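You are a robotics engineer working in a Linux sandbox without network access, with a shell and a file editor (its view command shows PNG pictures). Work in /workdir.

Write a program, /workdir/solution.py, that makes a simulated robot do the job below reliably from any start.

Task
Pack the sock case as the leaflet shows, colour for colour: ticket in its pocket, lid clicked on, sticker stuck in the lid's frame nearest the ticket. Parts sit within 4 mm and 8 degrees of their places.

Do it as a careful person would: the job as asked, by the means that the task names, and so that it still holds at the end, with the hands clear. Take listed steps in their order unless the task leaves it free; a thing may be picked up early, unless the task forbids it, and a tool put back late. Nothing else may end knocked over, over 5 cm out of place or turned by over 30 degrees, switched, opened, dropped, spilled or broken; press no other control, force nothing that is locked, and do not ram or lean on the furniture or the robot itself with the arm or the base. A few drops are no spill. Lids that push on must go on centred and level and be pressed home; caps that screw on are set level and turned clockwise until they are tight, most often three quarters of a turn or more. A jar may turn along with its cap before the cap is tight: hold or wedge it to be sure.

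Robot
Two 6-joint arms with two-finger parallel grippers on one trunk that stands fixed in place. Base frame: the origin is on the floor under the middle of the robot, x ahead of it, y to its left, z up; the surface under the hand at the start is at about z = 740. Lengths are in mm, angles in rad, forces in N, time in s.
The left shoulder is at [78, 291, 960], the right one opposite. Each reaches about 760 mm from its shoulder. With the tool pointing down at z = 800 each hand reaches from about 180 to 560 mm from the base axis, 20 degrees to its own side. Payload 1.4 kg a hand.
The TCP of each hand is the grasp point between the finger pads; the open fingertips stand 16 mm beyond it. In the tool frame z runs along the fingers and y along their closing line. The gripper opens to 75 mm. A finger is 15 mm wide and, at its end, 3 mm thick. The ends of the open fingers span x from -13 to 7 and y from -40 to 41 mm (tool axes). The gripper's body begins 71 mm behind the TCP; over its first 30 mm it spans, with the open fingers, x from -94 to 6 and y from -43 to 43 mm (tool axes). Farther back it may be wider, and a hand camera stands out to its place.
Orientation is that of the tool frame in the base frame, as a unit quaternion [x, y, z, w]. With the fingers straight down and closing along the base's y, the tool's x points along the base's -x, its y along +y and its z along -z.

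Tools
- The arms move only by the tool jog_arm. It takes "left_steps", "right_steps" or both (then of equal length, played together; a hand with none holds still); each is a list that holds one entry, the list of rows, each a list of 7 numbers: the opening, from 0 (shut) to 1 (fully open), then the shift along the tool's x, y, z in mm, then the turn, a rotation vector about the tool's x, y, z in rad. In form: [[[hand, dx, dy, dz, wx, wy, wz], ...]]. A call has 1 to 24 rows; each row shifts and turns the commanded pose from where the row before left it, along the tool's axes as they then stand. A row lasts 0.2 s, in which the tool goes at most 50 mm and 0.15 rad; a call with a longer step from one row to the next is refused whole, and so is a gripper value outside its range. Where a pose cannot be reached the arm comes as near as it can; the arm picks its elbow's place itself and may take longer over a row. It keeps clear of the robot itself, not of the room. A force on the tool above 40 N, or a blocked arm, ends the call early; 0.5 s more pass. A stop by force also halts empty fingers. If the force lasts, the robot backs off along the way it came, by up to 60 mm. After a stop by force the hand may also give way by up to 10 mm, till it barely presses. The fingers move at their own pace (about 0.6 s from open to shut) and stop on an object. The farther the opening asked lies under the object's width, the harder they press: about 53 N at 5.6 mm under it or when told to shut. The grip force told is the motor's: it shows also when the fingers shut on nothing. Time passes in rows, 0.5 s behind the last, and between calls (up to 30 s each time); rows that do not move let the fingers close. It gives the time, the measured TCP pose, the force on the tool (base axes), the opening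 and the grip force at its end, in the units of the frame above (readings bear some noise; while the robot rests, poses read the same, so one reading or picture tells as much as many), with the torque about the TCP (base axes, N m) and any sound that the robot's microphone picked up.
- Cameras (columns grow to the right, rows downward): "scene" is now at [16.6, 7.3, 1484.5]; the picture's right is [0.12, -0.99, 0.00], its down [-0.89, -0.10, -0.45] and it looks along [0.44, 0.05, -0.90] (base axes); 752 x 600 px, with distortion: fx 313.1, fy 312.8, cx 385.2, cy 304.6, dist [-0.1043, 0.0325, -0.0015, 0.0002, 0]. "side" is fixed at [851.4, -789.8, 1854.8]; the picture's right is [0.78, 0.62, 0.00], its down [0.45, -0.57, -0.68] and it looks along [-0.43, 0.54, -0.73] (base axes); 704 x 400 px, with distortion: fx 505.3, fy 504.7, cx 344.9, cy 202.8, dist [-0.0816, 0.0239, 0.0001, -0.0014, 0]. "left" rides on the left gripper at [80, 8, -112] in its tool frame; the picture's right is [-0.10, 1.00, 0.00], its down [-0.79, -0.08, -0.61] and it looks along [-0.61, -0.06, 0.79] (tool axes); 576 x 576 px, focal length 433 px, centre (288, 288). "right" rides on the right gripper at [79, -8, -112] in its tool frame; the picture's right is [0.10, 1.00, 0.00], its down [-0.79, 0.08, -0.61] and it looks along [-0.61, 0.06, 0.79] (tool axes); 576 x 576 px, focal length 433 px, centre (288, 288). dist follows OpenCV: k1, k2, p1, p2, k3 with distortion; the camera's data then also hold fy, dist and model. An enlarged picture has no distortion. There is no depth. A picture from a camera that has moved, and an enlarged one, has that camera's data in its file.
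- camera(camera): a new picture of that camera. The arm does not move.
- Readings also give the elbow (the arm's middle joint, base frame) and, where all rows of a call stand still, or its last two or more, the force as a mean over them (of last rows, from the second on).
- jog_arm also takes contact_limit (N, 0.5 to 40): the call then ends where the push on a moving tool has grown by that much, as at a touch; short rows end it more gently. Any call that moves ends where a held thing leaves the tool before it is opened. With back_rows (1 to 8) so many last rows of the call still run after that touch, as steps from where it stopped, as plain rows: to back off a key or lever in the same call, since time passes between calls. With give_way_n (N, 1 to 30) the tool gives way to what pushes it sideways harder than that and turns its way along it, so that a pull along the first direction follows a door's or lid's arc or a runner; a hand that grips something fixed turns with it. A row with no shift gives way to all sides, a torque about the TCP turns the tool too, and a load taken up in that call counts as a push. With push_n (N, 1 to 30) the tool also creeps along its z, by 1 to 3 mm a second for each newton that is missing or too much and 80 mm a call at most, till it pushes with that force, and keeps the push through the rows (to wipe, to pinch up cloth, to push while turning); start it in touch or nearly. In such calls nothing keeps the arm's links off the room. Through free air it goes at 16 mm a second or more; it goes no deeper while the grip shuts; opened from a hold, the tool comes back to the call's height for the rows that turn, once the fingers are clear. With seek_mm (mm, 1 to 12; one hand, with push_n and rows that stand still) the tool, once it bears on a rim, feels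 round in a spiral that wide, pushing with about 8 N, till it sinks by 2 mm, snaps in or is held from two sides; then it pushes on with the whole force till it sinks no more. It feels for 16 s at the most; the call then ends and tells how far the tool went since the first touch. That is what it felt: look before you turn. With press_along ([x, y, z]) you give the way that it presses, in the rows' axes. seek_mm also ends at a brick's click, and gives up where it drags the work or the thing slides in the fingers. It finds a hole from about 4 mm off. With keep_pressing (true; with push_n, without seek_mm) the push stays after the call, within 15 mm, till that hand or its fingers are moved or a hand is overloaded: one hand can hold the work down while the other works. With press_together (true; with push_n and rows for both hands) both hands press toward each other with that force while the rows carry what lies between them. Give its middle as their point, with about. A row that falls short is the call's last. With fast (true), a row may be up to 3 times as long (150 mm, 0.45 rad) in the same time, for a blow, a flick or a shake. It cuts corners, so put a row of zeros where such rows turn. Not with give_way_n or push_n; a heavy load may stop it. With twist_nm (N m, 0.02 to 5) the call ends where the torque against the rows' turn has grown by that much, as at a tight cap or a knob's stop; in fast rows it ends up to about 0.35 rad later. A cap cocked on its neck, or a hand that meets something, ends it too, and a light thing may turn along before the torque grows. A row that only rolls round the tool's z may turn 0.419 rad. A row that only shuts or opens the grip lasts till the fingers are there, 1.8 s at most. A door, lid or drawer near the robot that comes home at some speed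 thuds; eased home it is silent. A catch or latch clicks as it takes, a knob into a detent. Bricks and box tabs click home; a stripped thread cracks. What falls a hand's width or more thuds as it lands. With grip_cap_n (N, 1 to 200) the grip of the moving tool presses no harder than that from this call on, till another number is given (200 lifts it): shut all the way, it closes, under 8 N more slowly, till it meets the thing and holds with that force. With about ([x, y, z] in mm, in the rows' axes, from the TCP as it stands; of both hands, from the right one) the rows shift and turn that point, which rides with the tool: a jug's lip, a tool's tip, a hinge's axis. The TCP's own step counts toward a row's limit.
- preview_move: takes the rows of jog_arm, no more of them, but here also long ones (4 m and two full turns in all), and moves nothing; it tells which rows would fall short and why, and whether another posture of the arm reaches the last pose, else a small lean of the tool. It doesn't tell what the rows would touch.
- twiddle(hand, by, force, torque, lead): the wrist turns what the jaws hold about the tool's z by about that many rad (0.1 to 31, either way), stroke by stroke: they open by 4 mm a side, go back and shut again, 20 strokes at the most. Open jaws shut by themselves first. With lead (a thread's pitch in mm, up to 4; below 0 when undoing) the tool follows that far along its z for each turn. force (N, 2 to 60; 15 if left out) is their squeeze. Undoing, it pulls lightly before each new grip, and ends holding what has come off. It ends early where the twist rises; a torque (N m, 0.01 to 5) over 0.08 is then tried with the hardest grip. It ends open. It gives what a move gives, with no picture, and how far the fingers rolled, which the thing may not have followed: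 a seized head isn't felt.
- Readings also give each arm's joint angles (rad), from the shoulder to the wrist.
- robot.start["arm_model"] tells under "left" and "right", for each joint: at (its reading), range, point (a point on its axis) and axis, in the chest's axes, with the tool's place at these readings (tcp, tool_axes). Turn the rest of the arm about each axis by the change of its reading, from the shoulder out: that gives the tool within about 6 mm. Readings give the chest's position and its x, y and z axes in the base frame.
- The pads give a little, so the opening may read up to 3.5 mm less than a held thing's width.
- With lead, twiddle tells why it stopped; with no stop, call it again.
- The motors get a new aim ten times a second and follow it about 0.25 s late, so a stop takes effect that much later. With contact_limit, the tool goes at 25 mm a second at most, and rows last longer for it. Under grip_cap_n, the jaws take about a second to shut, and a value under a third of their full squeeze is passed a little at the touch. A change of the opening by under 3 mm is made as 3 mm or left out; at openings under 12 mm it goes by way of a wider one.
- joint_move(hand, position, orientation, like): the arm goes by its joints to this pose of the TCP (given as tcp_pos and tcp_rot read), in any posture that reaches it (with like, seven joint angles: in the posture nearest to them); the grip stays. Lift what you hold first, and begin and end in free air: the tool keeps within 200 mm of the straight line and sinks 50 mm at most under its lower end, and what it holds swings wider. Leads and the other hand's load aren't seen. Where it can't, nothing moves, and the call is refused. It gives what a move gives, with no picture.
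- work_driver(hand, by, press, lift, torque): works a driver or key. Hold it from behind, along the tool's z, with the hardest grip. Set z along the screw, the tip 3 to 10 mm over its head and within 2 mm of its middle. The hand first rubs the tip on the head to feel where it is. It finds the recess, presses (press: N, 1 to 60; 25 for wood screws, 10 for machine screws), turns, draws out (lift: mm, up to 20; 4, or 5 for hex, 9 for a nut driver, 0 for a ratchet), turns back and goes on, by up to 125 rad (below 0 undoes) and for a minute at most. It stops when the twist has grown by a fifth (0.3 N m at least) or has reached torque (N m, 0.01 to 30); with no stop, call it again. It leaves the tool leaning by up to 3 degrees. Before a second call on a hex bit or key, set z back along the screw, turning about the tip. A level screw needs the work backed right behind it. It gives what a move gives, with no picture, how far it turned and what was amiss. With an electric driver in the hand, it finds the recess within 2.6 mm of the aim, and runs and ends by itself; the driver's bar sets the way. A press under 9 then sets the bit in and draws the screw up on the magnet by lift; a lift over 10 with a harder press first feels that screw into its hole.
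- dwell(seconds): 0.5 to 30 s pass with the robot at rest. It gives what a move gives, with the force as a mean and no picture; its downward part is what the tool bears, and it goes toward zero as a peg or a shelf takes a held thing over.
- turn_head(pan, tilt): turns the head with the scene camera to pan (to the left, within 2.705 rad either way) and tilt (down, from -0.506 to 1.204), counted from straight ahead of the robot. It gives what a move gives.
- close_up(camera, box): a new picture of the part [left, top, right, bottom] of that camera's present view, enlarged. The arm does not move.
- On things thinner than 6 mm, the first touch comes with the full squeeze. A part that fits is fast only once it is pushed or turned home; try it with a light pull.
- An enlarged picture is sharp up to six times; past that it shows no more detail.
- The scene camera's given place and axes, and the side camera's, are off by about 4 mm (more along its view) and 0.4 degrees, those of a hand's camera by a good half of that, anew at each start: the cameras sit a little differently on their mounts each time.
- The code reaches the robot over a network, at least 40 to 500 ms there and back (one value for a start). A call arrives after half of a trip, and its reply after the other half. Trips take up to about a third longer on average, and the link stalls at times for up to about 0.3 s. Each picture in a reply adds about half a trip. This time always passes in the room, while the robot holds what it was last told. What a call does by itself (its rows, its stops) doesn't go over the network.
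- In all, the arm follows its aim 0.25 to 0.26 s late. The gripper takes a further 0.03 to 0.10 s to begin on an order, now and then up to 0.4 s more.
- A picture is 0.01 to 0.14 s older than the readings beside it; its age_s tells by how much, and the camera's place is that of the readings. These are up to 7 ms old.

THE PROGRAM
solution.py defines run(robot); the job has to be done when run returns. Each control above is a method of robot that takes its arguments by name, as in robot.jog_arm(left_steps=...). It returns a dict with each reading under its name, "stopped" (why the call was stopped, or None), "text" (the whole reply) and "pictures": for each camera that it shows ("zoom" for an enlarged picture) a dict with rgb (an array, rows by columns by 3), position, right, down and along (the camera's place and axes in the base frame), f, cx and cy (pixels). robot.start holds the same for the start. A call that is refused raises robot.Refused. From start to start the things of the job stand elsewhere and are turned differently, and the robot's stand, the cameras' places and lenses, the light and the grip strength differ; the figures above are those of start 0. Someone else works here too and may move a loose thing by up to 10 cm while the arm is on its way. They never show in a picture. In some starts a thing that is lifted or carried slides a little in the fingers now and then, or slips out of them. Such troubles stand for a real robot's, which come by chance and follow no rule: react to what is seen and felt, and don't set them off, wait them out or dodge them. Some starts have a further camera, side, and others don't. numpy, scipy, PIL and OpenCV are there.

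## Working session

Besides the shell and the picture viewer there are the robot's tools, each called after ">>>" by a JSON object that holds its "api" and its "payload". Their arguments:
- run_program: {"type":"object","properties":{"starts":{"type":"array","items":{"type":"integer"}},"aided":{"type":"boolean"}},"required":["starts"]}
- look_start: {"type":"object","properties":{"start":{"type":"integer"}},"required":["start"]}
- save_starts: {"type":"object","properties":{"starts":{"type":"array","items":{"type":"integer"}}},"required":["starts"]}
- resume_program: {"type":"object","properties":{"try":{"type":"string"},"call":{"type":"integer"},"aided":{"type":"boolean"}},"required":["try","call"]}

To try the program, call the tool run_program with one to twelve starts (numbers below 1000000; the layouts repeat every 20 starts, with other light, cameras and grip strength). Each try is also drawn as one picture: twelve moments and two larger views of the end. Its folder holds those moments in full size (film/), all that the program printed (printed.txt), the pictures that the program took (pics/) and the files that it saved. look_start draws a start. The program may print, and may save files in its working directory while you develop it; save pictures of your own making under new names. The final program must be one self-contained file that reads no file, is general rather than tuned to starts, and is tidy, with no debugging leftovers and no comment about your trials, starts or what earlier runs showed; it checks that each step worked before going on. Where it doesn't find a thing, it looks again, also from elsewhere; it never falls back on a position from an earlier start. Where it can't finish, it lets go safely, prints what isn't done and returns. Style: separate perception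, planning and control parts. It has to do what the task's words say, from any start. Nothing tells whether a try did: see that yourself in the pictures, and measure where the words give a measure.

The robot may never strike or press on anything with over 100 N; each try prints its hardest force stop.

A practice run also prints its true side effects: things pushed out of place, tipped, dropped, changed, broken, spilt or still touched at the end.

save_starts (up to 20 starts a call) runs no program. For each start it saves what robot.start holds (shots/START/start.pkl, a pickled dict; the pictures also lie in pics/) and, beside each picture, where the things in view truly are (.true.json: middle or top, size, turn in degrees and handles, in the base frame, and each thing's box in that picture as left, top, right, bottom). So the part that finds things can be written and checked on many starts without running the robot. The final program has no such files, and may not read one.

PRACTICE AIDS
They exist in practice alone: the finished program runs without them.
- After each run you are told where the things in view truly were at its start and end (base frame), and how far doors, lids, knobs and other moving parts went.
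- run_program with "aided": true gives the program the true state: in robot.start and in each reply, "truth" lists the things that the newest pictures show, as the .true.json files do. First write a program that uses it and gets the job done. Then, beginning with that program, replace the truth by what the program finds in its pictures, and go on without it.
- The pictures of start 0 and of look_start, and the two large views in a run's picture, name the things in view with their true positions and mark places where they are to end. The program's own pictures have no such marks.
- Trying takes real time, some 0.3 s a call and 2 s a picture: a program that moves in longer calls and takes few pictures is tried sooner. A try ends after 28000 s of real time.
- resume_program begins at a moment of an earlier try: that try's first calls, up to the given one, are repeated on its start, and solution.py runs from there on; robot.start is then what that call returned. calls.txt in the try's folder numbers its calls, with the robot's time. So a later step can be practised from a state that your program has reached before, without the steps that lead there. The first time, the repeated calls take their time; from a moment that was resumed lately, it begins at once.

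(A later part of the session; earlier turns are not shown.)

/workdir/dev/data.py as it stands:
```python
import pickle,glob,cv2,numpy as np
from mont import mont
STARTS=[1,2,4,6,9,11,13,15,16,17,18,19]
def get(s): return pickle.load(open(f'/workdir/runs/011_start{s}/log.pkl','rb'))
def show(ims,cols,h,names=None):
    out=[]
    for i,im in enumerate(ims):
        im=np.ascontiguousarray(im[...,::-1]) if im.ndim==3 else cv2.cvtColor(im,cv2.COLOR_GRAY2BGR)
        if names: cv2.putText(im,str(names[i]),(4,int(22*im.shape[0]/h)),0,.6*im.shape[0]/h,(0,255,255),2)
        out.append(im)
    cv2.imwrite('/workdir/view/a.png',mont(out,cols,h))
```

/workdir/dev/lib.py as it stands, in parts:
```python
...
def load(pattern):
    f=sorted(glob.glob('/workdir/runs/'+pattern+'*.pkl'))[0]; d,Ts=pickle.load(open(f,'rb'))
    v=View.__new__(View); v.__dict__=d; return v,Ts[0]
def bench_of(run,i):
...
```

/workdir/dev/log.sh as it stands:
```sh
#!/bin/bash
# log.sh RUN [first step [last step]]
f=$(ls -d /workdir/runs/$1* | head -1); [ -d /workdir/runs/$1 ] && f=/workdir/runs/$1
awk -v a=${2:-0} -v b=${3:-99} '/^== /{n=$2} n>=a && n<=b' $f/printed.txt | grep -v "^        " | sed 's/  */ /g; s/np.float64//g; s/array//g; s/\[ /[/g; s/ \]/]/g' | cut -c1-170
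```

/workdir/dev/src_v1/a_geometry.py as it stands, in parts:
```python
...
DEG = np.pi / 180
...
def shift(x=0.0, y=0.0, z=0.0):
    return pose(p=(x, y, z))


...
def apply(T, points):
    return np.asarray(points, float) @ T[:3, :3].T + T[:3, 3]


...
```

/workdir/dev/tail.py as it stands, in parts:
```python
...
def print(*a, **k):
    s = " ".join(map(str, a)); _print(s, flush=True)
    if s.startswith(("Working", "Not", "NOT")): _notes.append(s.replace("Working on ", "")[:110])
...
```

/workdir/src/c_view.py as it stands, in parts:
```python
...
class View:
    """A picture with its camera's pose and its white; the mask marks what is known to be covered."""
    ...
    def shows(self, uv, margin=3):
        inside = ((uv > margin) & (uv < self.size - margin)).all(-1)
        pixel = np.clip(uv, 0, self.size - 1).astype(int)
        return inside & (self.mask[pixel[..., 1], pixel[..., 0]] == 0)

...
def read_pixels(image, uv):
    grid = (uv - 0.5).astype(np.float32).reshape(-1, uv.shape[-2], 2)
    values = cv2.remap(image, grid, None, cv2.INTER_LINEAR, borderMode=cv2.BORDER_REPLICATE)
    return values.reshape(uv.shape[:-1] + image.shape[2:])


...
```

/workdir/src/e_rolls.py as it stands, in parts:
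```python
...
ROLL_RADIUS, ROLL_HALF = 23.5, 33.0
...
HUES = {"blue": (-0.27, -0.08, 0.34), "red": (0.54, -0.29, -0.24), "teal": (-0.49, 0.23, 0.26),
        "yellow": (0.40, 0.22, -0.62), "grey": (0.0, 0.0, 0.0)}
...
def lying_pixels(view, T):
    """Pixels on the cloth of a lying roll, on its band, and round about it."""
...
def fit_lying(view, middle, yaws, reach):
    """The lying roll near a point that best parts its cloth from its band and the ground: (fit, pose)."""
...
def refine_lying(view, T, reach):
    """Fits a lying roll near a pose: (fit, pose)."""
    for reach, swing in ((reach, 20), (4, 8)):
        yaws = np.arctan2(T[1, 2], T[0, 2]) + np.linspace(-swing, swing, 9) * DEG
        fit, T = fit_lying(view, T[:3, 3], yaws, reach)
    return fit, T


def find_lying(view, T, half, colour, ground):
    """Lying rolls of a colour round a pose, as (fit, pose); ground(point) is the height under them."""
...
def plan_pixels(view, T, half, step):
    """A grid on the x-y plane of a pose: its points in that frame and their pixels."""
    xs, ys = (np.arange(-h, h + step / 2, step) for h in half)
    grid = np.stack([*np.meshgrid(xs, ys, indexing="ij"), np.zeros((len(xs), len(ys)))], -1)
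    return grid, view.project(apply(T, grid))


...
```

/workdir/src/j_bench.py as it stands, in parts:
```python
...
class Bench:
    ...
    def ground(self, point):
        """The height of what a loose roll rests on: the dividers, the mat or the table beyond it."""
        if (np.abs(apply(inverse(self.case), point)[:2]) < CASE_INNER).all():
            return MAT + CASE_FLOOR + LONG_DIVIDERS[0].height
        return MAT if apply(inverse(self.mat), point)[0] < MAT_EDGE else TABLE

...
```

```bash
cd /workdir; cat dev/lib.py dev/mont.py; ls runs/031_start29 | tail -30; ls runs/031_start29/pics | tail -8
```

```text
import glob,pickle,time,sys
exec(''.join(open(f).read() for f in sorted(glob.glob('/workdir/src/*.py'))))
from data import *
np.set_printoptions(suppress=True,precision=2,linewidth=170)
def overlay(view,shape,T,k=1,im=None):
    im=cv2.resize(view.rgb,None,fx=k,fy=k,interpolation=cv2.INTER_CUBIC) if im is None else im
    P,uv,n=project_edges(view,shape.seen_from(view,T),T); ok=view.shows(uv)
    off=edge_offsets(view.feature(shape.feature),uv,n,3,shape.contrast)
    for u,o,s in zip(uv,off,ok):
        if np.abs(u).max()<3000: cv2.circle(im,(int((u[0]*k-.5)*16),int((u[1]*k-.5)*16)),20,(0,0,255) if not s else (0,255,0) if abs(o)<1 else (255,0,0),-1,cv2.LINE_AA,4)
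    return im
def xyt(T): return np.r_[T[:3,3],np.degrees(rotvec(T[:3,:3]))]
CAL=pickle.load(open('/workdir/dev/cal.pkl','rb'))
def sview(k,name,sc=None):
    v=View((sc or get(k)[2])[name]); v.T=CAL[k]['C']@v.T; return v
def planim(v,T,x0,x1,y0,y1,z,res=.25,gamma=.7,grid=10):
    xs=np.arange(x1,x0,-res)-res/2; ys=np.arange(y1,y0,-res)-res/2
    P=np.stack([*np.meshgrid(xs,ys,indexing='ij'),np.full((len(xs),len(ys)),z)],-1)
    im=(255*(v.sample(v.rgb,apply(T,P))/255.)**gamma).astype(np.uint8)
    for x in np.arange(np.ceil(x0/grid)*grid,x1,grid):
        r=int((x1-x)/res); cv2.line(im,(0,r),(8,r),(0,255,255)); cv2.putText(im,'%d'%x,(9,r+4),0,.35,(0,255,255))
        for y in np.arange(np.ceil(y0/grid)*grid,y1,grid): cv2.circle(im,(int((y1-y)/res),r),1,(0,255,255),-1)
    for y in np.arange(np.ceil(y0/grid/2)*grid*2,y1,grid*2): cv2.putText(im,'%d'%y,(int((y1-y)/res)-10,10),0,.35,(0,255,255))
    return im
LAYOUT={0:(0,0),3:(0,0),5:(0,0),7:(0,0),16:(0,0),19:(0,0),4:(0,50),10:(0,50),6:(0,-50),2:(0,-100),8:(0,-100),9:(0,-100),1:(100,100),13:(100,100),18:(100,100),11:(-50,100),12:(-50,100),14:(-50,100),15:(-50,-100),17:(-50,50)}
class FakeRobot:
    def __init__(s,start): s.start=start
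def arms_of(k):
    r=FakeRobot(get(k)[0]); out=[]
    for side in ('left','right'):
        a=Arm(r,side); c=CAL[k][side]; a.calibration.x,a.calibration.root=c[0],c[1]; out.append(a)
    return out
def load(pattern):
    f=sorted(glob.glob('/workdir/runs/'+pattern+'*.pkl'))[0]; d,Ts=pickle.load(open(f,'rb'))
    v=View.__new__(View); v.__dict__=d; return v,Ts[0]
def bench_of(run,i):
    folder='/workdir/runs/'+run
    b=Bench(FakeRobot(pickle.load(open(folder+'/start.pkl','rb'))))
    arms,state,b.scene.correction,slots,_=pickle.load(open(folder+'/state%02d.pkl'%i,'rb'))
    for arm,(a,c,t) in zip(b.arms,arms):
        arm.__dict__.update(a); arm.calibration.__dict__.update(c); arm.trail.__dict__.update(t)
    b.__dict__.update(state); b.racked=[c for c in b.racked if c.slot in slots]
    return b
import sys,cv2,numpy as np,glob
def mont(ims,cols,h=None):
    h=h or ims[0].shape[0]
    ims=[cv2.resize(i,(int(i.shape[1]*h/i.shape[0]),h),interpolation=cv2.INTER_AREA if h<i.shape[0] else cv2.INTER_CUBIC) for i in ims]
    R=[np.hstack(ims[i:i+cols]) for i in range(0,len(ims),cols)]; w=max(r.shape[1] for r in R)
    return np.vstack([np.pad(r,((0,0),(0,w-r.shape[1]),(0,0))) for r in R])
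if __name__=='__main__':
    d,cols,h=sys.argv[1],int(sys.argv[2]),int(sys.argv[3]); ims=[]
    d=glob.glob(f'/workdir/runs/{d}*')[0]
    for n in sys.argv[4:]:
        f=(glob.glob(f'{d}/pics/{int(n):03d}_*.png') if n.isdigit() else glob.glob(f'{d}/{n}'))[0]; im=cv2.imread(f); cv2.putText(im,n,(4,18),0,.6,(0,255,255),2); ims.append(im)
    cv2.imwrite('/workdir/view/a.png',mont(ims,cols,h))
d204_case.pkl
d204_case.png
d205_case.pkl
d205_case.png
d206_case.pkl
d206_case.png
film
film.png
pics
printed.txt
solution.py
start.pkl
state00.pkl
state01.pkl
state02.pkl
state03.pkl
state04.pkl
state05.pkl
state06.pkl
state07.pkl
state08.pkl
state09.pkl
state10.pkl
state11.pkl
state12.pkl
state13.pkl
state14.pkl
state15.pkl
state16.pkl
state17.pkl
983_left.json
983_left.png
989_right.json
989_right.png
993_zoom.json
993_zoom.png
995_left.json
995_left.png
```

```bash
cd /workdir; dev/log.sh 031_start29 0 18 | grep "==\|Working\|rolls\|lying" | cut -c1-230 | head -60; ls runs/031_start29/pics/*.png | sed 's/.*\///' | sort -n | tail -130 | tr '\n' ' '
```

```text
== 0 the things found and within reach 0.0
 rolls [('tea', 262, 225), ('tea', 332, 140), ('yel', 253, 143), ('blu', 432, 79), ('whi', 515, 323), ('whi', 489, 174), ('red', 411, 309), ('bla', 554, 61), ('bla', 263,
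== 1 the long divider in its place 85.4
== 2 the long divider in its place 153.7
== 3 the short divider in its place 227.5
== 4 the short divider in its place 292.3
== 5 the short divider in its place 347.6
== 6 the rolls in the middle of their cells 407.6
 rolls [('tea', 262, 225), ('tea', 332, 139), ('yel', 253, 143), ('blu', 432, 79), ('whi', 515, 323), ('whi', 489, 174), ('bla', 554, 61), ('red', 411, 308), ('bla', 263,
== 6 a teal roll in its cell 407.6
 rolls [('tea', 262, 225), ('tea', 332, 139), ('yel', 253, 143), ('blu', 432, 79), ('whi', 515, 323), ('whi', 489, 174), ('red', 411, 308), ('bla', 554, 61), ('bla', 263,
== 7 a white roll in its cell 455.4
 rolls [('tea', 262, 225), ('yel', 253, 143), ('blu', 432, 79), ('whi', 515, 323), ('whi', 489, 174), ('red', 411, 308), ('bla', 554, 61), ('bla', 263, 26), ('blu', 250, 
== 8 a white roll in its cell 498.3
 rolls [('tea', 262, 225), ('yel', 253, 143), ('blu', 432, 79), ('whi', 489, 174), ('red', 411, 308), ('bla', 554, 61), ('bla', 263, 26), ('blu', 250, 308), ('red', 354, 
Working on a white roll in its cell: the left hand's camera doesn't show the white roll where it should be
 rolls [('tea', 262, 225), ('yel', 253, 143), ('blu', 432, 79), ('whi', 510, 271), ('red', 411, 308), ('bla', 554, 61), ('bla', 263, 26), ('blu', 250, 308), ('red', 354, 
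== 9 a teal roll in its cell 610.3
 rolls [('tea', 262, 225), ('yel', 253, 143), ('blu', 432, 79), ('red', 411, 308), ('bla', 554, 61), ('bla', 263, 26), ('blu', 250, 308), ('red', 354, 225)]
== 10 a red roll in its cell 686.1
 rolls [('yel', 253, 143), ('blu', 432, 79), ('bla', 554, 61), ('red', 411, 308), ('bla', 263, 26), ('blu', 250, 308), ('red', 354, 225)]
== 11 a yellow roll in its cell 732.8
 rolls [('yel', 253, 143), ('blu', 432, 79), ('bla', 554, 61), ('red', 411, 308), ('bla', 263, 26), ('blu', 250, 308)]
== 12 a red roll in its cell 815.1
 rolls [('blu', 432, 79), ('red', 411, 308), ('bla', 554, 61), ('bla', 263, 26), ('blu', 250, 308)]
== 13 a black roll in its cell 895.1
 rolls [('blu', 432, 79), ('bla', 554, 61), ('bla', 263, 26), ('blu', 250, 308)]
== 14 a black roll in its cell 939.2
 rolls [('blu', 432, 79), ('bla', 554, 61), ('blu', 250, 308)]
== 15 a blue roll in its cell 981.6
 rolls [('blu', 432, 79), ('blu', 250, 308)]
== 16 a blue roll in its cell 1024.3
 rolls [('blu', 250, 308)]
== 17 a yellow roll in its cell 1077.5
 rolls []
 rolls []
 rolls []
 lying 0 False
 lying 0 False
 lying 0 False
Working on a yellow roll stood up: no yellow roll is found
 lying 0 False
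 lying 0 False
 lying 0 False
Working on a yellow roll stood up: no yellow roll is found
 lying 0 False
 lying 0 False
 lying 0 False
Working on a yellow roll stood up: no yellow roll is found
 lying 0 False
 lying 0 False
 lying 0 False
Working on a yellow roll stood up: no yellow roll is found
 lying 0 False
 lying 0 False
 lying 0 False
Working on a yellow roll stood up: no yellow roll is found
 lying 0 False
 lying 0 False
 lying 0 False
1142_left.png 1147_right.png 1151_zoom.png 1152_zoom.png 1153_zoom.png 1154_zoom.png 1155_zoom.png 1156_zoom.png 1157_zoom.png 1158_zoom.png 1159_zoom.png 1160_zoom.png 1161_zoom.png 1162_zoom.png 1163_zoom.png 1165_left.png 1170_right.png 1174_zoom.png 1176_left.png 1181_right.png 1185_zoom.png 1188_left.png 1193_right.png 1197_zoom.png 1199_left.png 1204_right.png 1208_zoom.png 1210_left.png 1215_right.png 1219_zoom.png 1221_left.png 1226_right.png 1230_zoom.png 1232_left.png 1238_right.png 1242_zoom.png 1244_left.png 1249_right.png 1253_zoom.png 1255_left.png 1260_right.png 1264_zoom.png 1265_zoom.png 1266_zoom.png 1267_zoom.png 1268_zoom.png 1269_zoom.png 1270_zoom.png 1271_zoom.png 1272_zoom.png 1273_zoom.png 1274_zoom.png 1275_zoom.png 1276_zoom.png 1278_left.png 1283_right.png 1287_zoom.png 1289_left.png 1294_right.png 1298_zoom.png 1300_left.png 1306_right.png 1310_zoom.png 1312_left.png 1317_right.png 1321_zoom.png 1323_left.png 1328_right.png 1332_zoom.png 1334_left.png 1339_right.png 1343_zoom.png 1345_left.png 1350_right.png 1354_zoom.png 1356_left.png 1362_right.png 1366_zoom.png 1368_left.png 1373_right.png 1377_zoom.png 1378_zoom.png 1379_zoom.png 1380_zoom.png 1381_zoom.png 1382_zoom.png 1383_zoom.png 1384_zoom.png 1385_zoom.png 1386_zoom.png 1387_zoom.png 1388_zoom.png 1389_zoom.png 1391_left.png 1396_right.png 1400_zoom.png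 1402_left.png 1407_right.png 1411_zoom.png 1413_left.png 1418_right.png 1422_zoom.png 1424_left.png 1430_right.png 1434_zoom.png 1436_left.png 1441_right.png 1445_zoom.png 1447_left.png 1452_right.png 1456_zoom.png 1458_left.png 1463_right.png 1467_zoom.png 1469_left.png 1474_right.png 1478_zoom.png 1480_left.png 1485_right.png 1489_zoom.png 1490_zoom.png 1491_zoom.png 1492_zoom.png 1493_zoom.png 1494_zoom.png 1495_zoom.png 1496_zoom.png 1497_zoom.png 1498_zoom.png 1499_zoom.png 
```

```bash
cd /workdir; python3 dev/mont.py 031_start29 3 520 1174 1176 1181 && echo ok
```

```text
ok
```

View /workdir/view/a.png

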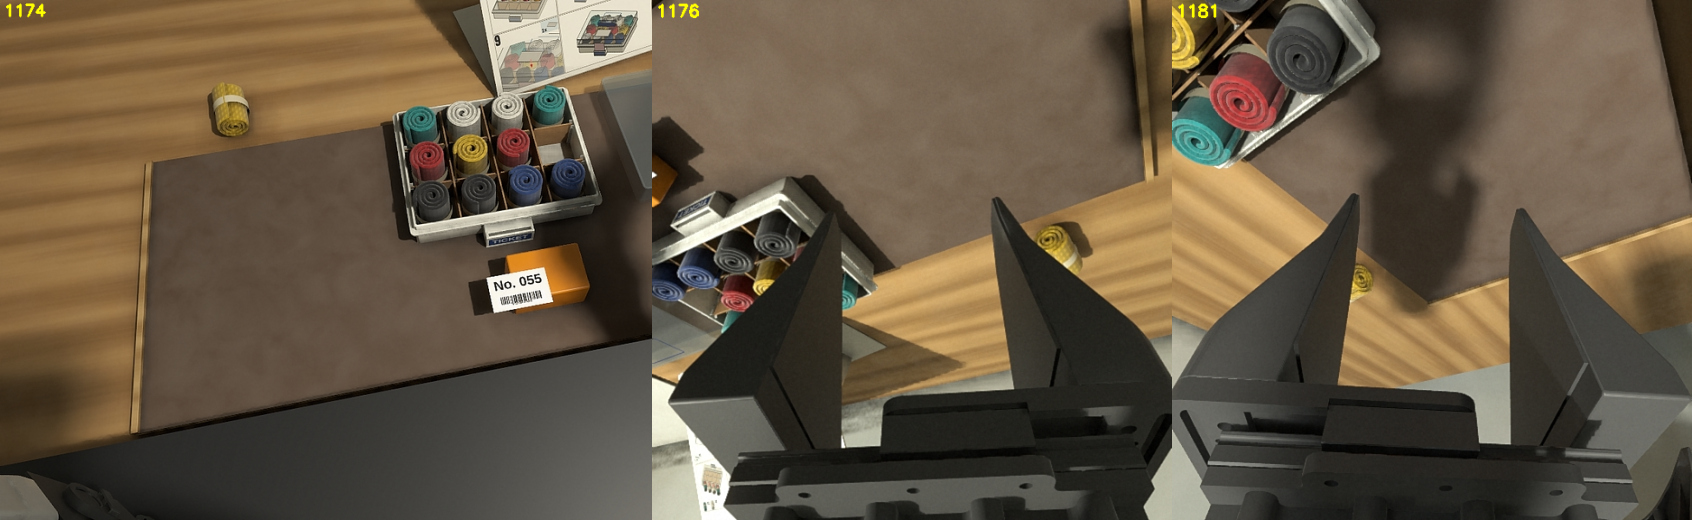

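```bash
cd /workdir; cat > dev/t30.py <<'E'
from lib import *
import json
def pic(run,n,b,white=None):
    f=glob.glob(f'/workdir/runs/{run}/pics/{n:03d}_*.png')[0]; j=json.load(open(f[:-3]+'json'))
    j['rgb']=cv2.imread(f)[...,::-1].copy()
    v=View(j,b.scene.white if white is None else white); v.T=b.scene.correction@v.reported; return v
if __name__=='__main__':
    b=bench_of('031_start29',17); b.scene.white=b.white
    view=pic('031_start29',1174,b)
    shade = np.log((cv2.GaussianBlur(view.rgb, (0, 0), 1) + 8.0) / (view.white + 8)).astype(np.float32)
    light = shade.mean(-1); hues=shade-light[...,None]
    k=view.rgb.shape[0]/520
    for u,v in ((230,120),(230,90),(230,103),(280,100),(180,80),(470,155),(470,172),(300,300)):
        print(u,v,hues[int(v*k),int(u*k)],light[int(v*k),int(u*k)])
    hue=np.array(HUES['yellow'])
    cloth = np.clip(1.5 - np.linalg.norm(hues - hue, axis=-1) / (0.09 + 0.3 * np.linalg.norm(hue)), 0, 1)
    cv2.imwrite('/workdir/view/a.png',np.hstack([view.rgb[...,::-1],np.repeat((cloth*255).astype(np.uint8)[...,None],3,2)]))
    print(list(find_lying(view,b.mat@shift(-50,200,20),(330,420),'yellow',b.ground)))
E
cd dev; python3 t30.py; head -c 400 ../runs/031_start29/pics/1174_zoom.json
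```

```text
230 120 [ 0.46  0.27 -0.73] -1.0079516
230 90 [ 0.4   0.23 -0.63] -0.74421114
230 103 [ 0.35  0.18 -0.53] -1.2280358
280 100 [ 0.3   0.05 -0.36] -0.8468892
180 80 [ 0.28  0.04 -0.33] -0.8202731
470 155 [ 0.43  0.24 -0.67] -0.8680112
470 172 [ 0.3   0.13 -0.43] -1.4126406
300 300 [ 0.14 -0.01 -0.13] -1.0572543
[]
{"position": [16.0, -11.6, 1484.5], "right": [-0.1831, -0.9831, 0.0], "down": [-0.8796, 0.1638, -0.4466], "along": [0.4391, -0.0818, -0.8947], "f": 714.2, "cx": 553.8, "cy": 260.4, "age_s": 0.033}
```

```bash
cd /workdir/dev; cat > t31.py <<'E'
from t30 import *
def dbg(view,T,half,colour,ground):
    shade = np.log((cv2.GaussianBlur(view.rgb, (0, 0), 1) + 8.0) / (view.white + 8)).astype(np.float32)
    light = shade.mean(-1)
    hues, hue = shade - light[..., None], np.array(HUES.get(colour, HUES["grey"]), np.float32)
    cloth = np.clip(1.5 - np.linalg.norm(hues - hue, axis=-1) / (0.09 + 0.3 * np.linalg.norm(hue)), 0, 1)
    if colour not in HUES:
        cloth *= (light > -0.8) == (colour == "white")
    grid, uv = plan_pixels(view, T, half, 4.0)
    filled = cv2.blur(read_pixels(cloth, uv) * view.shows(uv), (11, 11))
    amount = cv2.GaussianBlur(filled - cv2.blur(filled, (31, 31)), (0, 0), 2)
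    for i, j in np.argwhere((amount == ndimage.maximum_filter(amount, 15)) & (amount > 0.08)):
        middle = apply(T, grid[i, j])
        middle[2] = ground(middle) + ROLL_RADIUS
        fit, roll = refine_lying(view, fit_lying(view, middle, np.arange(0, 180, 12) * DEG, 24)[1], 6)
        body, band, _ = lying_pixels(view, roll)
        print(middle,round(amount[i,j],2),'fit',round(fit,2),roll[:3,3],'cloth',np.median(read_pixels(cloth, body)),'light',np.median(read_pixels(light, band)),np.median(read_pixels(hues, band), axis=0))
if __name__=='__main__':
    b=bench_of('031_start29',17); b.scene.white=b.white; print(b.white)
    view=pic('031_start29',1174,b)
    dbg(view,b.mat@shift(-50,200,20),(330,420),'yellow',b.ground)
E
python3 t31.py
```

```text
[247. 242. 225.]
[210.65 371.25 772.5 ] 0.16 fit 0.48 [209.83 347.42 772.5 ] cloth 0.10961236 light -0.8338805 [ 0.28  0.04 -0.33]
[209.95 459.25 772.5 ] 0.1 fit 0.42 [235.06 443.95 772.5 ] cloth 0.3054616 light -1.6084054 [ 0.27  0.05 -0.32]
[ 286.95 -172.16  772.5 ] 0.39 fit 0.53 [ 268.36 -154.82  772.5 ] cloth 0.044136826 light -0.9683186 [ 0.63  0.18 -0.81]
[298.67 367.95 772.5 ] 0.14 fit 0.58 [327.13 370.76 772.5 ] cloth 0.4524328 light -0.7291703 [ 0.28  0.05 -0.32]
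[438.67 369.05 772.5 ] 0.13 fit 0.5 [466.03 371.77 772.5 ] cloth 0.4267883 light -0.71579677 [ 0.27  0.05 -0.32]
[482.28 -86.61 818.5 ] 0.62 fit 0.63 [ 501.62 -110.6   818.5 ] cloth 0.0 light -1.7019249 [ 0.15  0.01 -0.17]
[ 491.13 -194.55  818.5 ] 0.11 fit 0.6 [ 498.98 -191.85  818.5 ] cloth 0.0 light -1.0192072 [-0.42  0.22  0.21]
[498.67 369.53 772.5 ] 0.1 fit 0.39 [496.65 385.74 772.5 ] cloth 0.36467874 light -0.90267986 [ 0.3   0.04 -0.34]
[ 567.73 -269.94  763.5 ] 0.16 fit 0.58 [ 556.39 -269.54  763.5 ] cloth 0.0 light -0.61930376 [ 0.26  0.05 -0.31]
[569.29  38.08 763.5 ] 0.11 fit 0.52 [539.09  23.79 763.5 ] cloth 0.0 light -1.9368404 [ 0.17  0.01 -0.18]
[568.69 114.08 763.5 ] 0.09 fit 0.35 [548.75 116.53 763.5 ] cloth 0.0 light -0.8382845 [ 0.29  0.04 -0.34]
[570.98 330.1  763.5 ] 0.11 fit 0.39 [546.95 327.64 763.5 ] cloth 0.0 light -0.92859155 [ 0.31  0.05 -0.36]
[587.71 238.23 763.5 ] 0.4 fit 0.57 [604.4  258.21 763.5 ] cloth 0.9995781 light -1.5156869 [ 0.29  0.06 -0.34]
[602.37 -97.66 763.5 ] 0.18 fit 0.57 [ 605.13 -126.91  763.5 ] cloth 0.32030278 light -1.3957307 [ 0.07  0.03 -0.1 ]
[663.65 246.83 763.5 ] 0.12 fit 0.42 [642.37 262.59 763.5 ] cloth 0.4910456 light -1.0240113 [ 0.28  0.05 -0.33]
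[686.27 -85.   763.5 ] 0.09 fit 0.51 [ 661.39 -106.32  763.5 ] cloth 0.3553209 light -1.5841179 [ 0.25  0.04 -0.29]
```

```bash
cd /workdir; dev/log.sh 031_start39 6 18 | grep "==\|Working\|lying\|sight .*roll" | cut -c1-150 | head -70;  dev/log.sh 031_start39 0 0 | grep rolls | head -1; grep " rolls " runs/031_start39/printed.txt | head -1
```

```text
== 6 the rolls in the middle of their cells 399.9
== 6 a teal roll in its cell 399.9
 sight teal roll 0.7 74 [-1.1 -5.4 2.3 -0.2 0.3 0.]
== 7 a white roll in its cell 446.9
 sight white roll 0.6 64 [7.6 -2.1 2.2 -0. -0.6 0.3]
== 8 a teal roll in its cell 498.9
 sight teal roll 0.7 71 [4.8 -2.9 0.9 -0. 0.3 0.1]
== 9 a red roll in its cell 549.5
 sight red roll 0.67 71 [-8.2 0.3 -0. 0.1 0.5 0.1]
== 10 a yellow roll in its cell 597.3
 sight yellow roll 0.67 71 [6.7 -2.2 1.2 -0.1 -0.5 0.1]
== 11 a red roll in its cell 646.4
 sight red roll 0.81 86 [1.8 5.2 0.4 -0.1 -0.2 -0.]
== 12 a yellow roll in its cell 692.0
 sight yellow roll 0.82 80 [-0.5 -1.2 -0.4 0.2 -0.2 -0.]
== 13 a black roll in its cell 737.1
 sight black roll 0.72 76 [4. 3.6 2.8 0.2 -0.4 0.]
== 14 a black roll in its cell 815.3
 sight black roll 0.69 73 [4.4 -1.5 0.7 -0. -0.3 0.]
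== 15 a blue roll in its cell 857.6
 sight blue roll 0.59 63 [-0.4 -3.2 2.9 -0.3 0.1 -0.]
== 16 a blue roll in its cell 906.0
 sight blue roll 0.84 89 [-2.5 7.1 2.5 0.9 0.4 0.2]
== 17 a white roll in its cell 960.9
 sight white roll 0.0 0 [1.4 -3.5 -1.6 -0.2 0. 0.]
Working on a white roll in its cell: the left hand's camera doesn't show the white roll where it should be
 sight white roll 0.0 0 [-0.4 -0.5 -0.3 -0. 0. 0.]
Working on a white roll in its cell: the left hand's camera doesn't show the white roll where it should be
 sight white roll 0.04 2 [-13.5 -10.9 -6.9 -0.3 1. 0.3]
Working on a white roll in its cell: the left hand's camera doesn't show the white roll where it should be
 sight white roll 0.01 1 [0.2 -5.5 -2.4 -0.3 0.1 0.1]
Working on a white roll in its cell: the left hand's camera doesn't show the white roll where it should be
 sight white roll 0.05 4 [-7. 0.6 -1.4 0.1 0.4 0.1]
Working on a white roll in its cell: the left hand's camera doesn't show the white roll where it should be
 sight white roll 0.0 0 [0.6 -1.3 -0.6 -0.1 0. 0.]
Working on a white roll in its cell: the left hand's camera doesn't show the white roll where it should be
 sight white roll 0.0 0 [5.4 -10.1 -4.9 -0.7 -0. 0.1]
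Working on a white roll in its cell: the left hand's camera doesn't show the white roll where it should be
 sight white roll 0.02 1 [-6.9 -10.5 -5.5 -0.4 0.6 0.2]
Working on a white roll in its cell: the left hand's camera doesn't show the white roll where it should be
== 18 recheck
== 17 a white roll in its cell 1187.5
 sight white roll 0.0 0 [0. -0. -0. -0. -0. 0.]
Working on a white roll in its cell: the left hand's camera doesn't show the white roll where it should be
 sight white roll 0.02 1 [-7.1 -10.6 -5.3 -0.4 0.6 0.2]
Working on a white roll in its cell: the left hand's camera doesn't show the white roll where it should be
 sight white roll 0.09 5 [-1.6 -18.6 -7.2 -1. 0.5 0.3]
Working on a white roll in its cell: the left hand's camera doesn't show the white roll where it should be
 sight white roll 0.06 5 [-2.8 -6. -2.9 -0.3 0.3 0.1]
Working on a white roll in its cell: the left hand's camera doesn't show the white roll where it should be
 sight white roll 0.09 5 [-13.8 -12. -6.9 -0.4 1. 0.3]
Working on a white roll in its cell: the left hand's camera doesn't show the white roll where it should be
 sight white roll 0.0 0 [0. -0. -0. -0. 0. 0.]
Working on a white roll in its cell: the left hand's camera doesn't show the white roll where it should be
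 sight white roll 0.06 6 [-2.1 -1.8 -1.1 -0.1 0.2 0.1]
Working on a white roll in its cell: the left hand's camera doesn't show the white roll where it should be
 sight white roll 0.0 0 [-0. -0. -0. -0. 0. 0.]
Working on a white roll in its cell: the left hand's camera doesn't show the white roll where it should be
== 18 recheck
== 17 a white roll in its cell 1417.5
 sight white roll 0.14 6 [-5. -19.2 -7.3 -1. 0.6 0.3]
Working on a white roll in its cell: the left hand's camera doesn't show the white roll where it should be
 sight white roll 0.01 1 [0.3 -0.2 -0.2 -0. -0. 0.]
Working on a white roll in its cell: the left hand's camera doesn't show the white roll where it should be
 sight white roll 0.0 0 [-0. -0. -0. -0. 0. 0.]
Working on a white roll in its cell: the left hand's camera doesn't show the white roll where it should be
 sight white roll 0.0 0 [1.2 -2.6 -1. -0.1 0. -0.]
Working on a white roll in its cell: the left hand's camera doesn't show the white roll where it should be
 sight white roll 0.01 1 [-5.4 -10.2 -4.2 -0.5 0.5 0.2]
Working on a white roll in its cell: the left hand's camera doesn't show the white roll where it should be
 rolls [('tea', 316, 249), ('blu', 300, 78), ('tea', 245, 285), ('yel', 354, 172), ('yel', 394, 318), ('whi', 339, 432), ('bla', 455, 166), ('red', 429, 411), ('blu', 253
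  rolls [('tea', 316, 249), ('blu', 300, 78), ('tea', 245, 285), ('yel', 354, 172), ('yel', 394, 318), ('whi', 339, 432), ('bla', 455, 166), ('red', 429, 411), ('blu', 253, 362), ('red', 411, 249), ('bla', 270, 181)]
```

```bash
cd /workdir; dev/log.sh 031_start38 0 18 | grep "==\|Working\|lying\|plan lying\|down\|top " | cut -c1-150 | head -70; grep " rolls " runs/031_start38/printed.txt | head -1
```

```text
== 0 the things found and within reach 0.0
== 1 the long divider in its place 124.7
Working on the long divider in its place: the right hand's camera doesn't show the case where it should be
Working on the long divider in its place: the right hand's camera doesn't show the case where it should be
== 2 the long divider in its place 237.7
== 3 the short divider in its place 307.9
== 4 the short divider in its place 373.1
== 5 the short divider in its place 444.2
Working on the short divider in its place: the short divider isn't seen where it should stand
Working on the short divider in its place: the short divider isn't seen where it should stand
== 6 the rolls in the middle of their cells 567.8
== 6 a teal roll in its cell 567.8
== 7 a white roll in its cell 617.4
== 8 a teal roll in its cell 696.9
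== 9 a red roll in its cell 783.3
== 10 a yellow roll in its cell 826.1
== 11 a red roll in its cell 907.2
== 12 a yellow roll in its cell 952.7
== 13 a black roll in its cell 1034.5
== 14 a black roll in its cell 1107.4
== 15 a blue roll in its cell 1155.6
== 16 a blue roll in its cell 1235.3
== 17 a white roll in its cell 1280.2
 lying 0.8552676439285278 [724.2 525.5 763.5]
 top 0.311741840876701 0.06747015372393445
 plan lying white roll left 0.19 pitch 50
 down [1.7 -0.4 1.1 0.2 0.3 -0.4] [-1.6 1.2 3.3]
 lying 0.9051167964935303 [412.7 371. 772.5]
 top -0.0364942400233893 -0.019589311355092176
 plan lying white roll left -5.86 pitch 170
Working on a white roll stood up: no hand can move the lying white roll
 lying 0.9056986570358276 [412.7 371.1 772.5]
 top -0.017021651499882662 -0.015384218202447814
 plan lying white roll left -5.86 pitch 170
Working on a white roll stood up: no hand can move the lying white roll
 lying 0.9067866802215576 [412.6 371. 772.5]
 top -0.037345443148919744 -0.020656208622933325
 plan lying white roll left -5.86 pitch 170
Working on a white roll stood up: no hand can move the lying white roll
 lying 0.9051681756973267 [412.8 371. 772.5]
 top -0.02886748130778949 -0.01512427971979044
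 plan lying white roll left -5.85 pitch 170
Working on a white roll stood up: no hand can move the lying white roll
 lying 0.9071102738380432 [412.7 371.1 772.5]
 top -0.013568512235044405 -0.014638448739366178
 plan lying white roll left -5.86 pitch 170
Working on a white roll stood up: no hand can move the lying white roll
 lying 0.9048764705657959 [412.8 371.1 772.5]
 top -0.04079136218797497 -0.018338661476242524
 plan lying white roll left -5.85 pitch 170
Working on a white roll stood up: no hand can move the lying white roll
 lying 0.9070209264755249 [412.7 371. 772.5]
 top -0.02693237360427858 -0.022626435527455857
 plan lying white roll left -5.86 pitch 170
Working on a white roll stood up: no hand can move the lying white roll
== 18 recheck
== 17 a white roll in its cell 1356.5
 lying 0.904908299446106 [412.6 371.1 772.5]
 top -0.027328497777894256 -0.010210497820486386
 plan lying white roll left -5.85 pitch 175
Working on a white roll stood up: no hand can move the lying white roll
 lying 0.9038128852844238 [412.8 371.1 772.5]
 top -0.054251607364328214 -0.011625388379676527
 plan lying white roll left -5.85 pitch 170
Working on a white roll stood up: no hand can move the lying white roll
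 lying 0.9041975736618042 [412.8 371.1 772.5]
 top -0.060024427778389455 -0.017177605446438704
 plan lying white roll left -5.85 pitch 170
Working on a white roll stood up: no hand can move the lying white roll
 lying 0.9040639400482178 [412.8 371.1 772.5]
  rolls [('tea', 344, 237), ('tea', 414, 373), ('blu', 417, 514), ('red', 494, 467), ('blu', 512, 267), ('red', 513, 349), ('yel', 346, 454), ('bla', 428, 266), ('whi', 629, 430), ('bla', 608, 267), ('yel', 573, 531)]
```

```bash
cd /workdir; dev/log.sh 031_start39 17 17 | head -12 | cut -c1-200; dev/log.sh 031_start38 17 17 | head -34 | grep -v settle| cut -c1-200; ls runs/031_start38/*lying*png | head -4; ls runs/031_start39/*white*png | head -8
```

```text
== 17 a white roll in its cell 960.9
 rolls []
 rolls [('whi', 521, 257)]
 find case [451.8 -4.5 749. 0. 0. -0.4] 0.9
 rolls []
 rolls [('whi', 521, 256)]
 plan white roll left 0.4 pitch 25
 sight white roll 0.0 0 [1.4 -3.5 -1.6 -0.2 0. 0.]
Working on a white roll in its cell: the left hand's camera doesn't show the white roll where it should be
 find case [451.8 -4.5 749. 0. 0. -0.4] 0.9
 rolls []
 rolls [('whi', 517, 261)]
== 17 a white roll in its cell 1280.2
 rolls []
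 rolls []
 rolls []
 lying 0.8552676439285278 [724.2 525.5 763.5]
 top 0.311741840876701 0.06747015372393445
 plan lying white roll left 0.19 pitch 50
 sight 0.8148684501647949 [0. -0.7 -1.1 2.1 0. -0.] to [414. 373.2 772.5 46.7 80.9 -46.7]
 gap 48.8 [-1.8 0.6 -0.2 -0.1 0. -0.3]
 down [1.7 -0.4 1.1 0.2 0.3 -0.4] [-1.6 1.2 3.3]
 rolls []
 lying 0.9051167964935303 [412.7 371. 772.5]
 top -0.0364942400233893 -0.019589311355092176
 plan lying white roll left -5.86 pitch 170
Working on a white roll stood up: no hand can move the lying white roll
 lying 0.9056986570358276 [412.7 371.1 772.5]
 top -0.017021651499882662 -0.015384218202447814
 plan lying white roll left -5.86 pitch 170
Working on a white roll stood up: no hand can move the lying white roll
 lying 0.9067866802215576 [412.6 371. 772.5]
 top -0.037345443148919744 -0.020656208622933325
 plan lying white roll left -5.86 pitch 170
Working on a white roll stood up: no hand can move the lying white roll
 lying 0.9051681756973267 [412.8 371. 772.5]
 top -0.02886748130778949 -0.01512427971979044
 plan lying white roll left -5.85 pitch 170
Working on a white roll stood up: no hand can move the lying white roll
 lying 0.9071102738380432 [412.7 371.1 772.5]
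 top -0.013568512235044405 -0.014638448739366178
 plan lying white roll left -5.86 pitch 170
Working on a white roll stood up: no hand can move the lying white roll
 lying 0.9048764705657959 [412.8 371.1 772.5]
runs/031_start38/d146_lying.png
runs/031_start38/d147_lying.png
runs/031_start38/d148_lying.png
runs/031_start38/d149_lying.png
runs/031_start39/d064_white roll.png
runs/031_start39/d115_white roll.png
runs/031_start39/d117_white roll.png
runs/031_start39/d119_white roll.png
runs/031_start39/d121_white roll.png
runs/031_start39/d123_white roll.png
runs/031_start39/d125_white roll.png
runs/031_start39/d127_white roll.png
```

```bash
cd /workdir; ls view | head -40; ls runs/*/pics/*zoom.png | head -3; grep -l "leaflet" dev/*.py | head
```

```text
a.png
b.png
m0.png
m1.png
m2.png
m3.png
m4.png
runs/002_start0/pics/003_zoom.png
runs/002_start0/pics/004_zoom.png
runs/002_start0/pics/005_zoom.png
dev/e8.py
dev/k_job_024.py
dev/resume.py
dev/t25.py
dev/x1.py
```

```bash
cd /workdir; ls runs | head -12; ls runs/001*/pics | head -20; ls runs/002_start0/pics | head -20
```

```text
002_start0
003_start0
004_start0
005_start0
006_start0
007_start0
008_start0
009_start0
010_start0
011_start1
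011_start11
011_start13
000_left.json
000_left.png
000_right.json
000_right.png
000_scene.json
000_scene.png
000_side.json
000_side.png
002_scene.json
002_scene.png
003_zoom.json
003_zoom.png
004_zoom.json
004_zoom.png
005_zoom.json
005_zoom.png
006_zoom.json
006_zoom.png
007_zoom.json
007_zoom.pngls: cannot access 'runs/001*/pics': No such file or directory
```

```bash
cd /workdir; python3 dev/mont.py 002_start0 3 500 3 4 5 6 7 && echo ok
```

```text
ok
```

View /workdir/view/a.png

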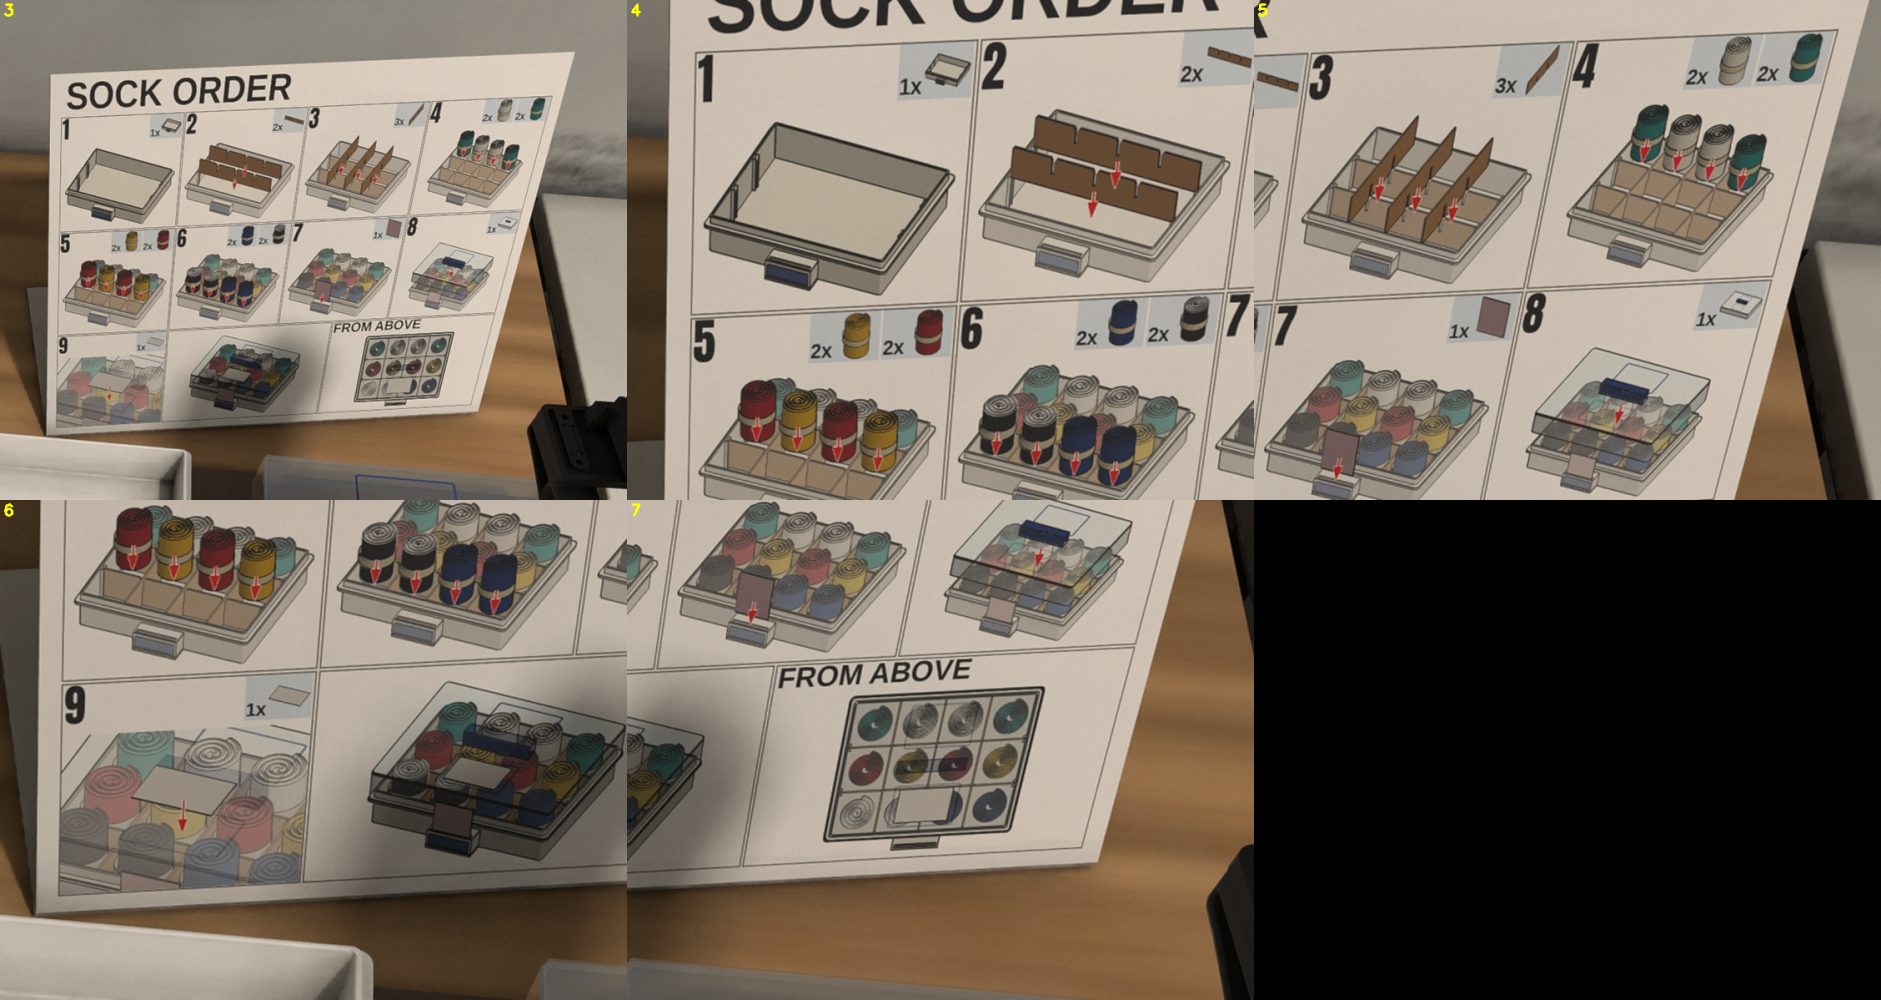

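```bash
cd /workdir; dev/log.sh 031_start37 0 0 | grep -v "cal \|rolls" | cut -c1-150; dev/log.sh 031_start37 19 19 | head -40 | cut -c1-150
```

```text
== 0 the things found and within reach 0.0
 find case [407.4 44.2 748.8 0.2 -0.4 -0.3] 0.98
 find rack [233.5 -255.1 749. 0. 0. -0.3] 0.8
 find lid [413.3 -266.4 749. 0. 0. -0.2] 1.0
 find sticker's block [231. 14.7 749. 0. 0. -0.6] 0.63
 find sticker's block [230.9 14.9 749. 0. 0. -0.6] 0.59
 find sticker's block [230.9 14.9 749. 0. 0. -0.6] 0.67
 fingers [0.1 0.8 -4.3] 0.91
 offsets [-0.42 -0.73 0.71 -1.54 -1.95 -0.51]
 fingers [-3.3 1.1 1.] 0.88
 offsets [0.33 -0.32 0.7 0.02 2.83 0.69]
 plan lid right 1.0 pitch 5
 sight lid 0.87 154 [-1.9 -0.7 -0.7 -0. 0.3 0.1]
 settle 0 [-0.6 0.3 -1.3 0.1 0.2 -0.]
 settle 0 [0.8 0.2 -0.6 0.1 -0.2 0.2]
 gap 15.5 [-0. 1.6 -0. -0.3 0. 0.2]
 drag [8.1 -0.2 -0. 0. -0. -0.1] [-5.7 1.7 2.9]
 drag [3.9 -0.2 -0. 0. -0. -0.] [-8.7 0.7 3.2]
 drag [2.8 -0.1 -0. 0. -0. -0.] [-8.8 0.7 3.1]
 drag [-0.4 0.1 -0. 0. -0. -0.] [-9.7 0.3 2.2]
 slid [-0.1 -0.4 -2.4 -2.2 0.1 0.2]
 find lid [442.7 -266.3 749. 0. 0. -0.3] 1.0
 plan rack right 1.0 pitch 5
 sight rack 0.53 139 [-3.2 0.1 -1. -0.1 1.4 0.3]
 settle 0 [-0.7 2.1 -0.6 0.3 -0.1 0.2]
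 settle 0 [-0.3 1.4 -0.4 -0. 0.1 0.3]
 gap 1.4 [1.4 0.2 -0.2 0.1 -0. 0.3]
 drag [29.6 2.1 -0. 0. -0. 0.3] [-9.5 2.7 10.2]
 drag [25. 2.1 -0. 0. -0. 0.5] [-11.5 0.6 11.3]
 drag [19.1 2.6 -0. 0. -0. -0.6] [-12. 0.5 10.8]
 slid [2. 19.2 -7.4 -13.9 0.6 0.6]
 find rack [240.8 -256.3 749. 0. 0. 0.6] 0.8
== 19 the ticket in its place 1436.5
 find case [407.8 43.9 749. 0. 0. -0.1] 0.85
 find rack [247.7 -257.6 749. 0. 0. 1.1] 0.76
 plan ticket right 0.12 pitch 30
 sight rack 0.81 140 [-5.7 0.4 -0.5 0.2 1.3 0.2]
 racked 0.94 51 [0.7 -1. -0.3 0.1 -0.2 -0.3]
 settle 0 [-0.3 -0.2 -0.5 0. 0.3 -0.2]
 ! right hand out of reach, approached as far as the arm can: row 2 (row 2: the arm would meet the robot's body; short by 6.0 mm and 0.0 rad)
Working on the ticket in its place: the right arm can't reach there
 find case [407.8 43.9 749. 0. 0. -0.1] 0.86
 find rack [247.7 -257.6 749. 0. 0. 1.1] 0.76
 plan ticket right -0.18 pitch 10
Working on the ticket in its place: no hand can move the ticket
 find case [407.8 43.9 749. 0. 0. -0.1] 0.85
 find rack [247.7 -257.6 749. 0. 0. 1.1] 0.77
 plan ticket right -0.18 pitch 10
Working on the ticket in its place: no hand can move the ticket
 find case [407.8 43.9 749. 0. 0. -0.1] 0.85
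 find rack [247.7 -257.6 749. 0. 0. 1.1] 0.78
 plan ticket right -0.18 pitch 10
Working on the ticket in its place: no hand can move the ticket
 find case [407.8 43.9 749. 0. 0. -0.1] 0.85
 find rack [247.7 -257.6 749. 0. 0. 1.1] 0.77
 plan ticket right -0.18 pitch 10
Working on the ticket in its place: no hand can move the ticket
 find case [407.8 43.9 749. 0. 0. -0.1] 0.85
 find rack [247.7 -257.7 749. 0. 0. 1.1] 0.78
 plan ticket right -0.18 pitch 10
Working on the ticket in its place: no hand can move the ticket
 find case [407.8 43.9 749. 0. 0. -0.1] 0.85
 find rack [247.7 -257.6 749. 0. 0. 1.1] 0.78
 plan ticket right -0.18 pitch 10
Working on the ticket in its place: no hand can move the ticket
 find case [407.8 43.9 749. 0. 0. -0.1] 0.85
 find rack [247.7 -257.6 749. 0. 0. 1.1] 0.77
 plan ticket right -0.18 pitch 10
Working on the ticket in its place: no hand can move the ticket
Not done: the ticket in its place; the lid clicked on; the sticker stuck in its frame
a red roll in its cell: the left hand's camera doesn't show the red roll where it should be
a red roll in its cell: the left hand's camera doesn't show the red roll where it should be
```

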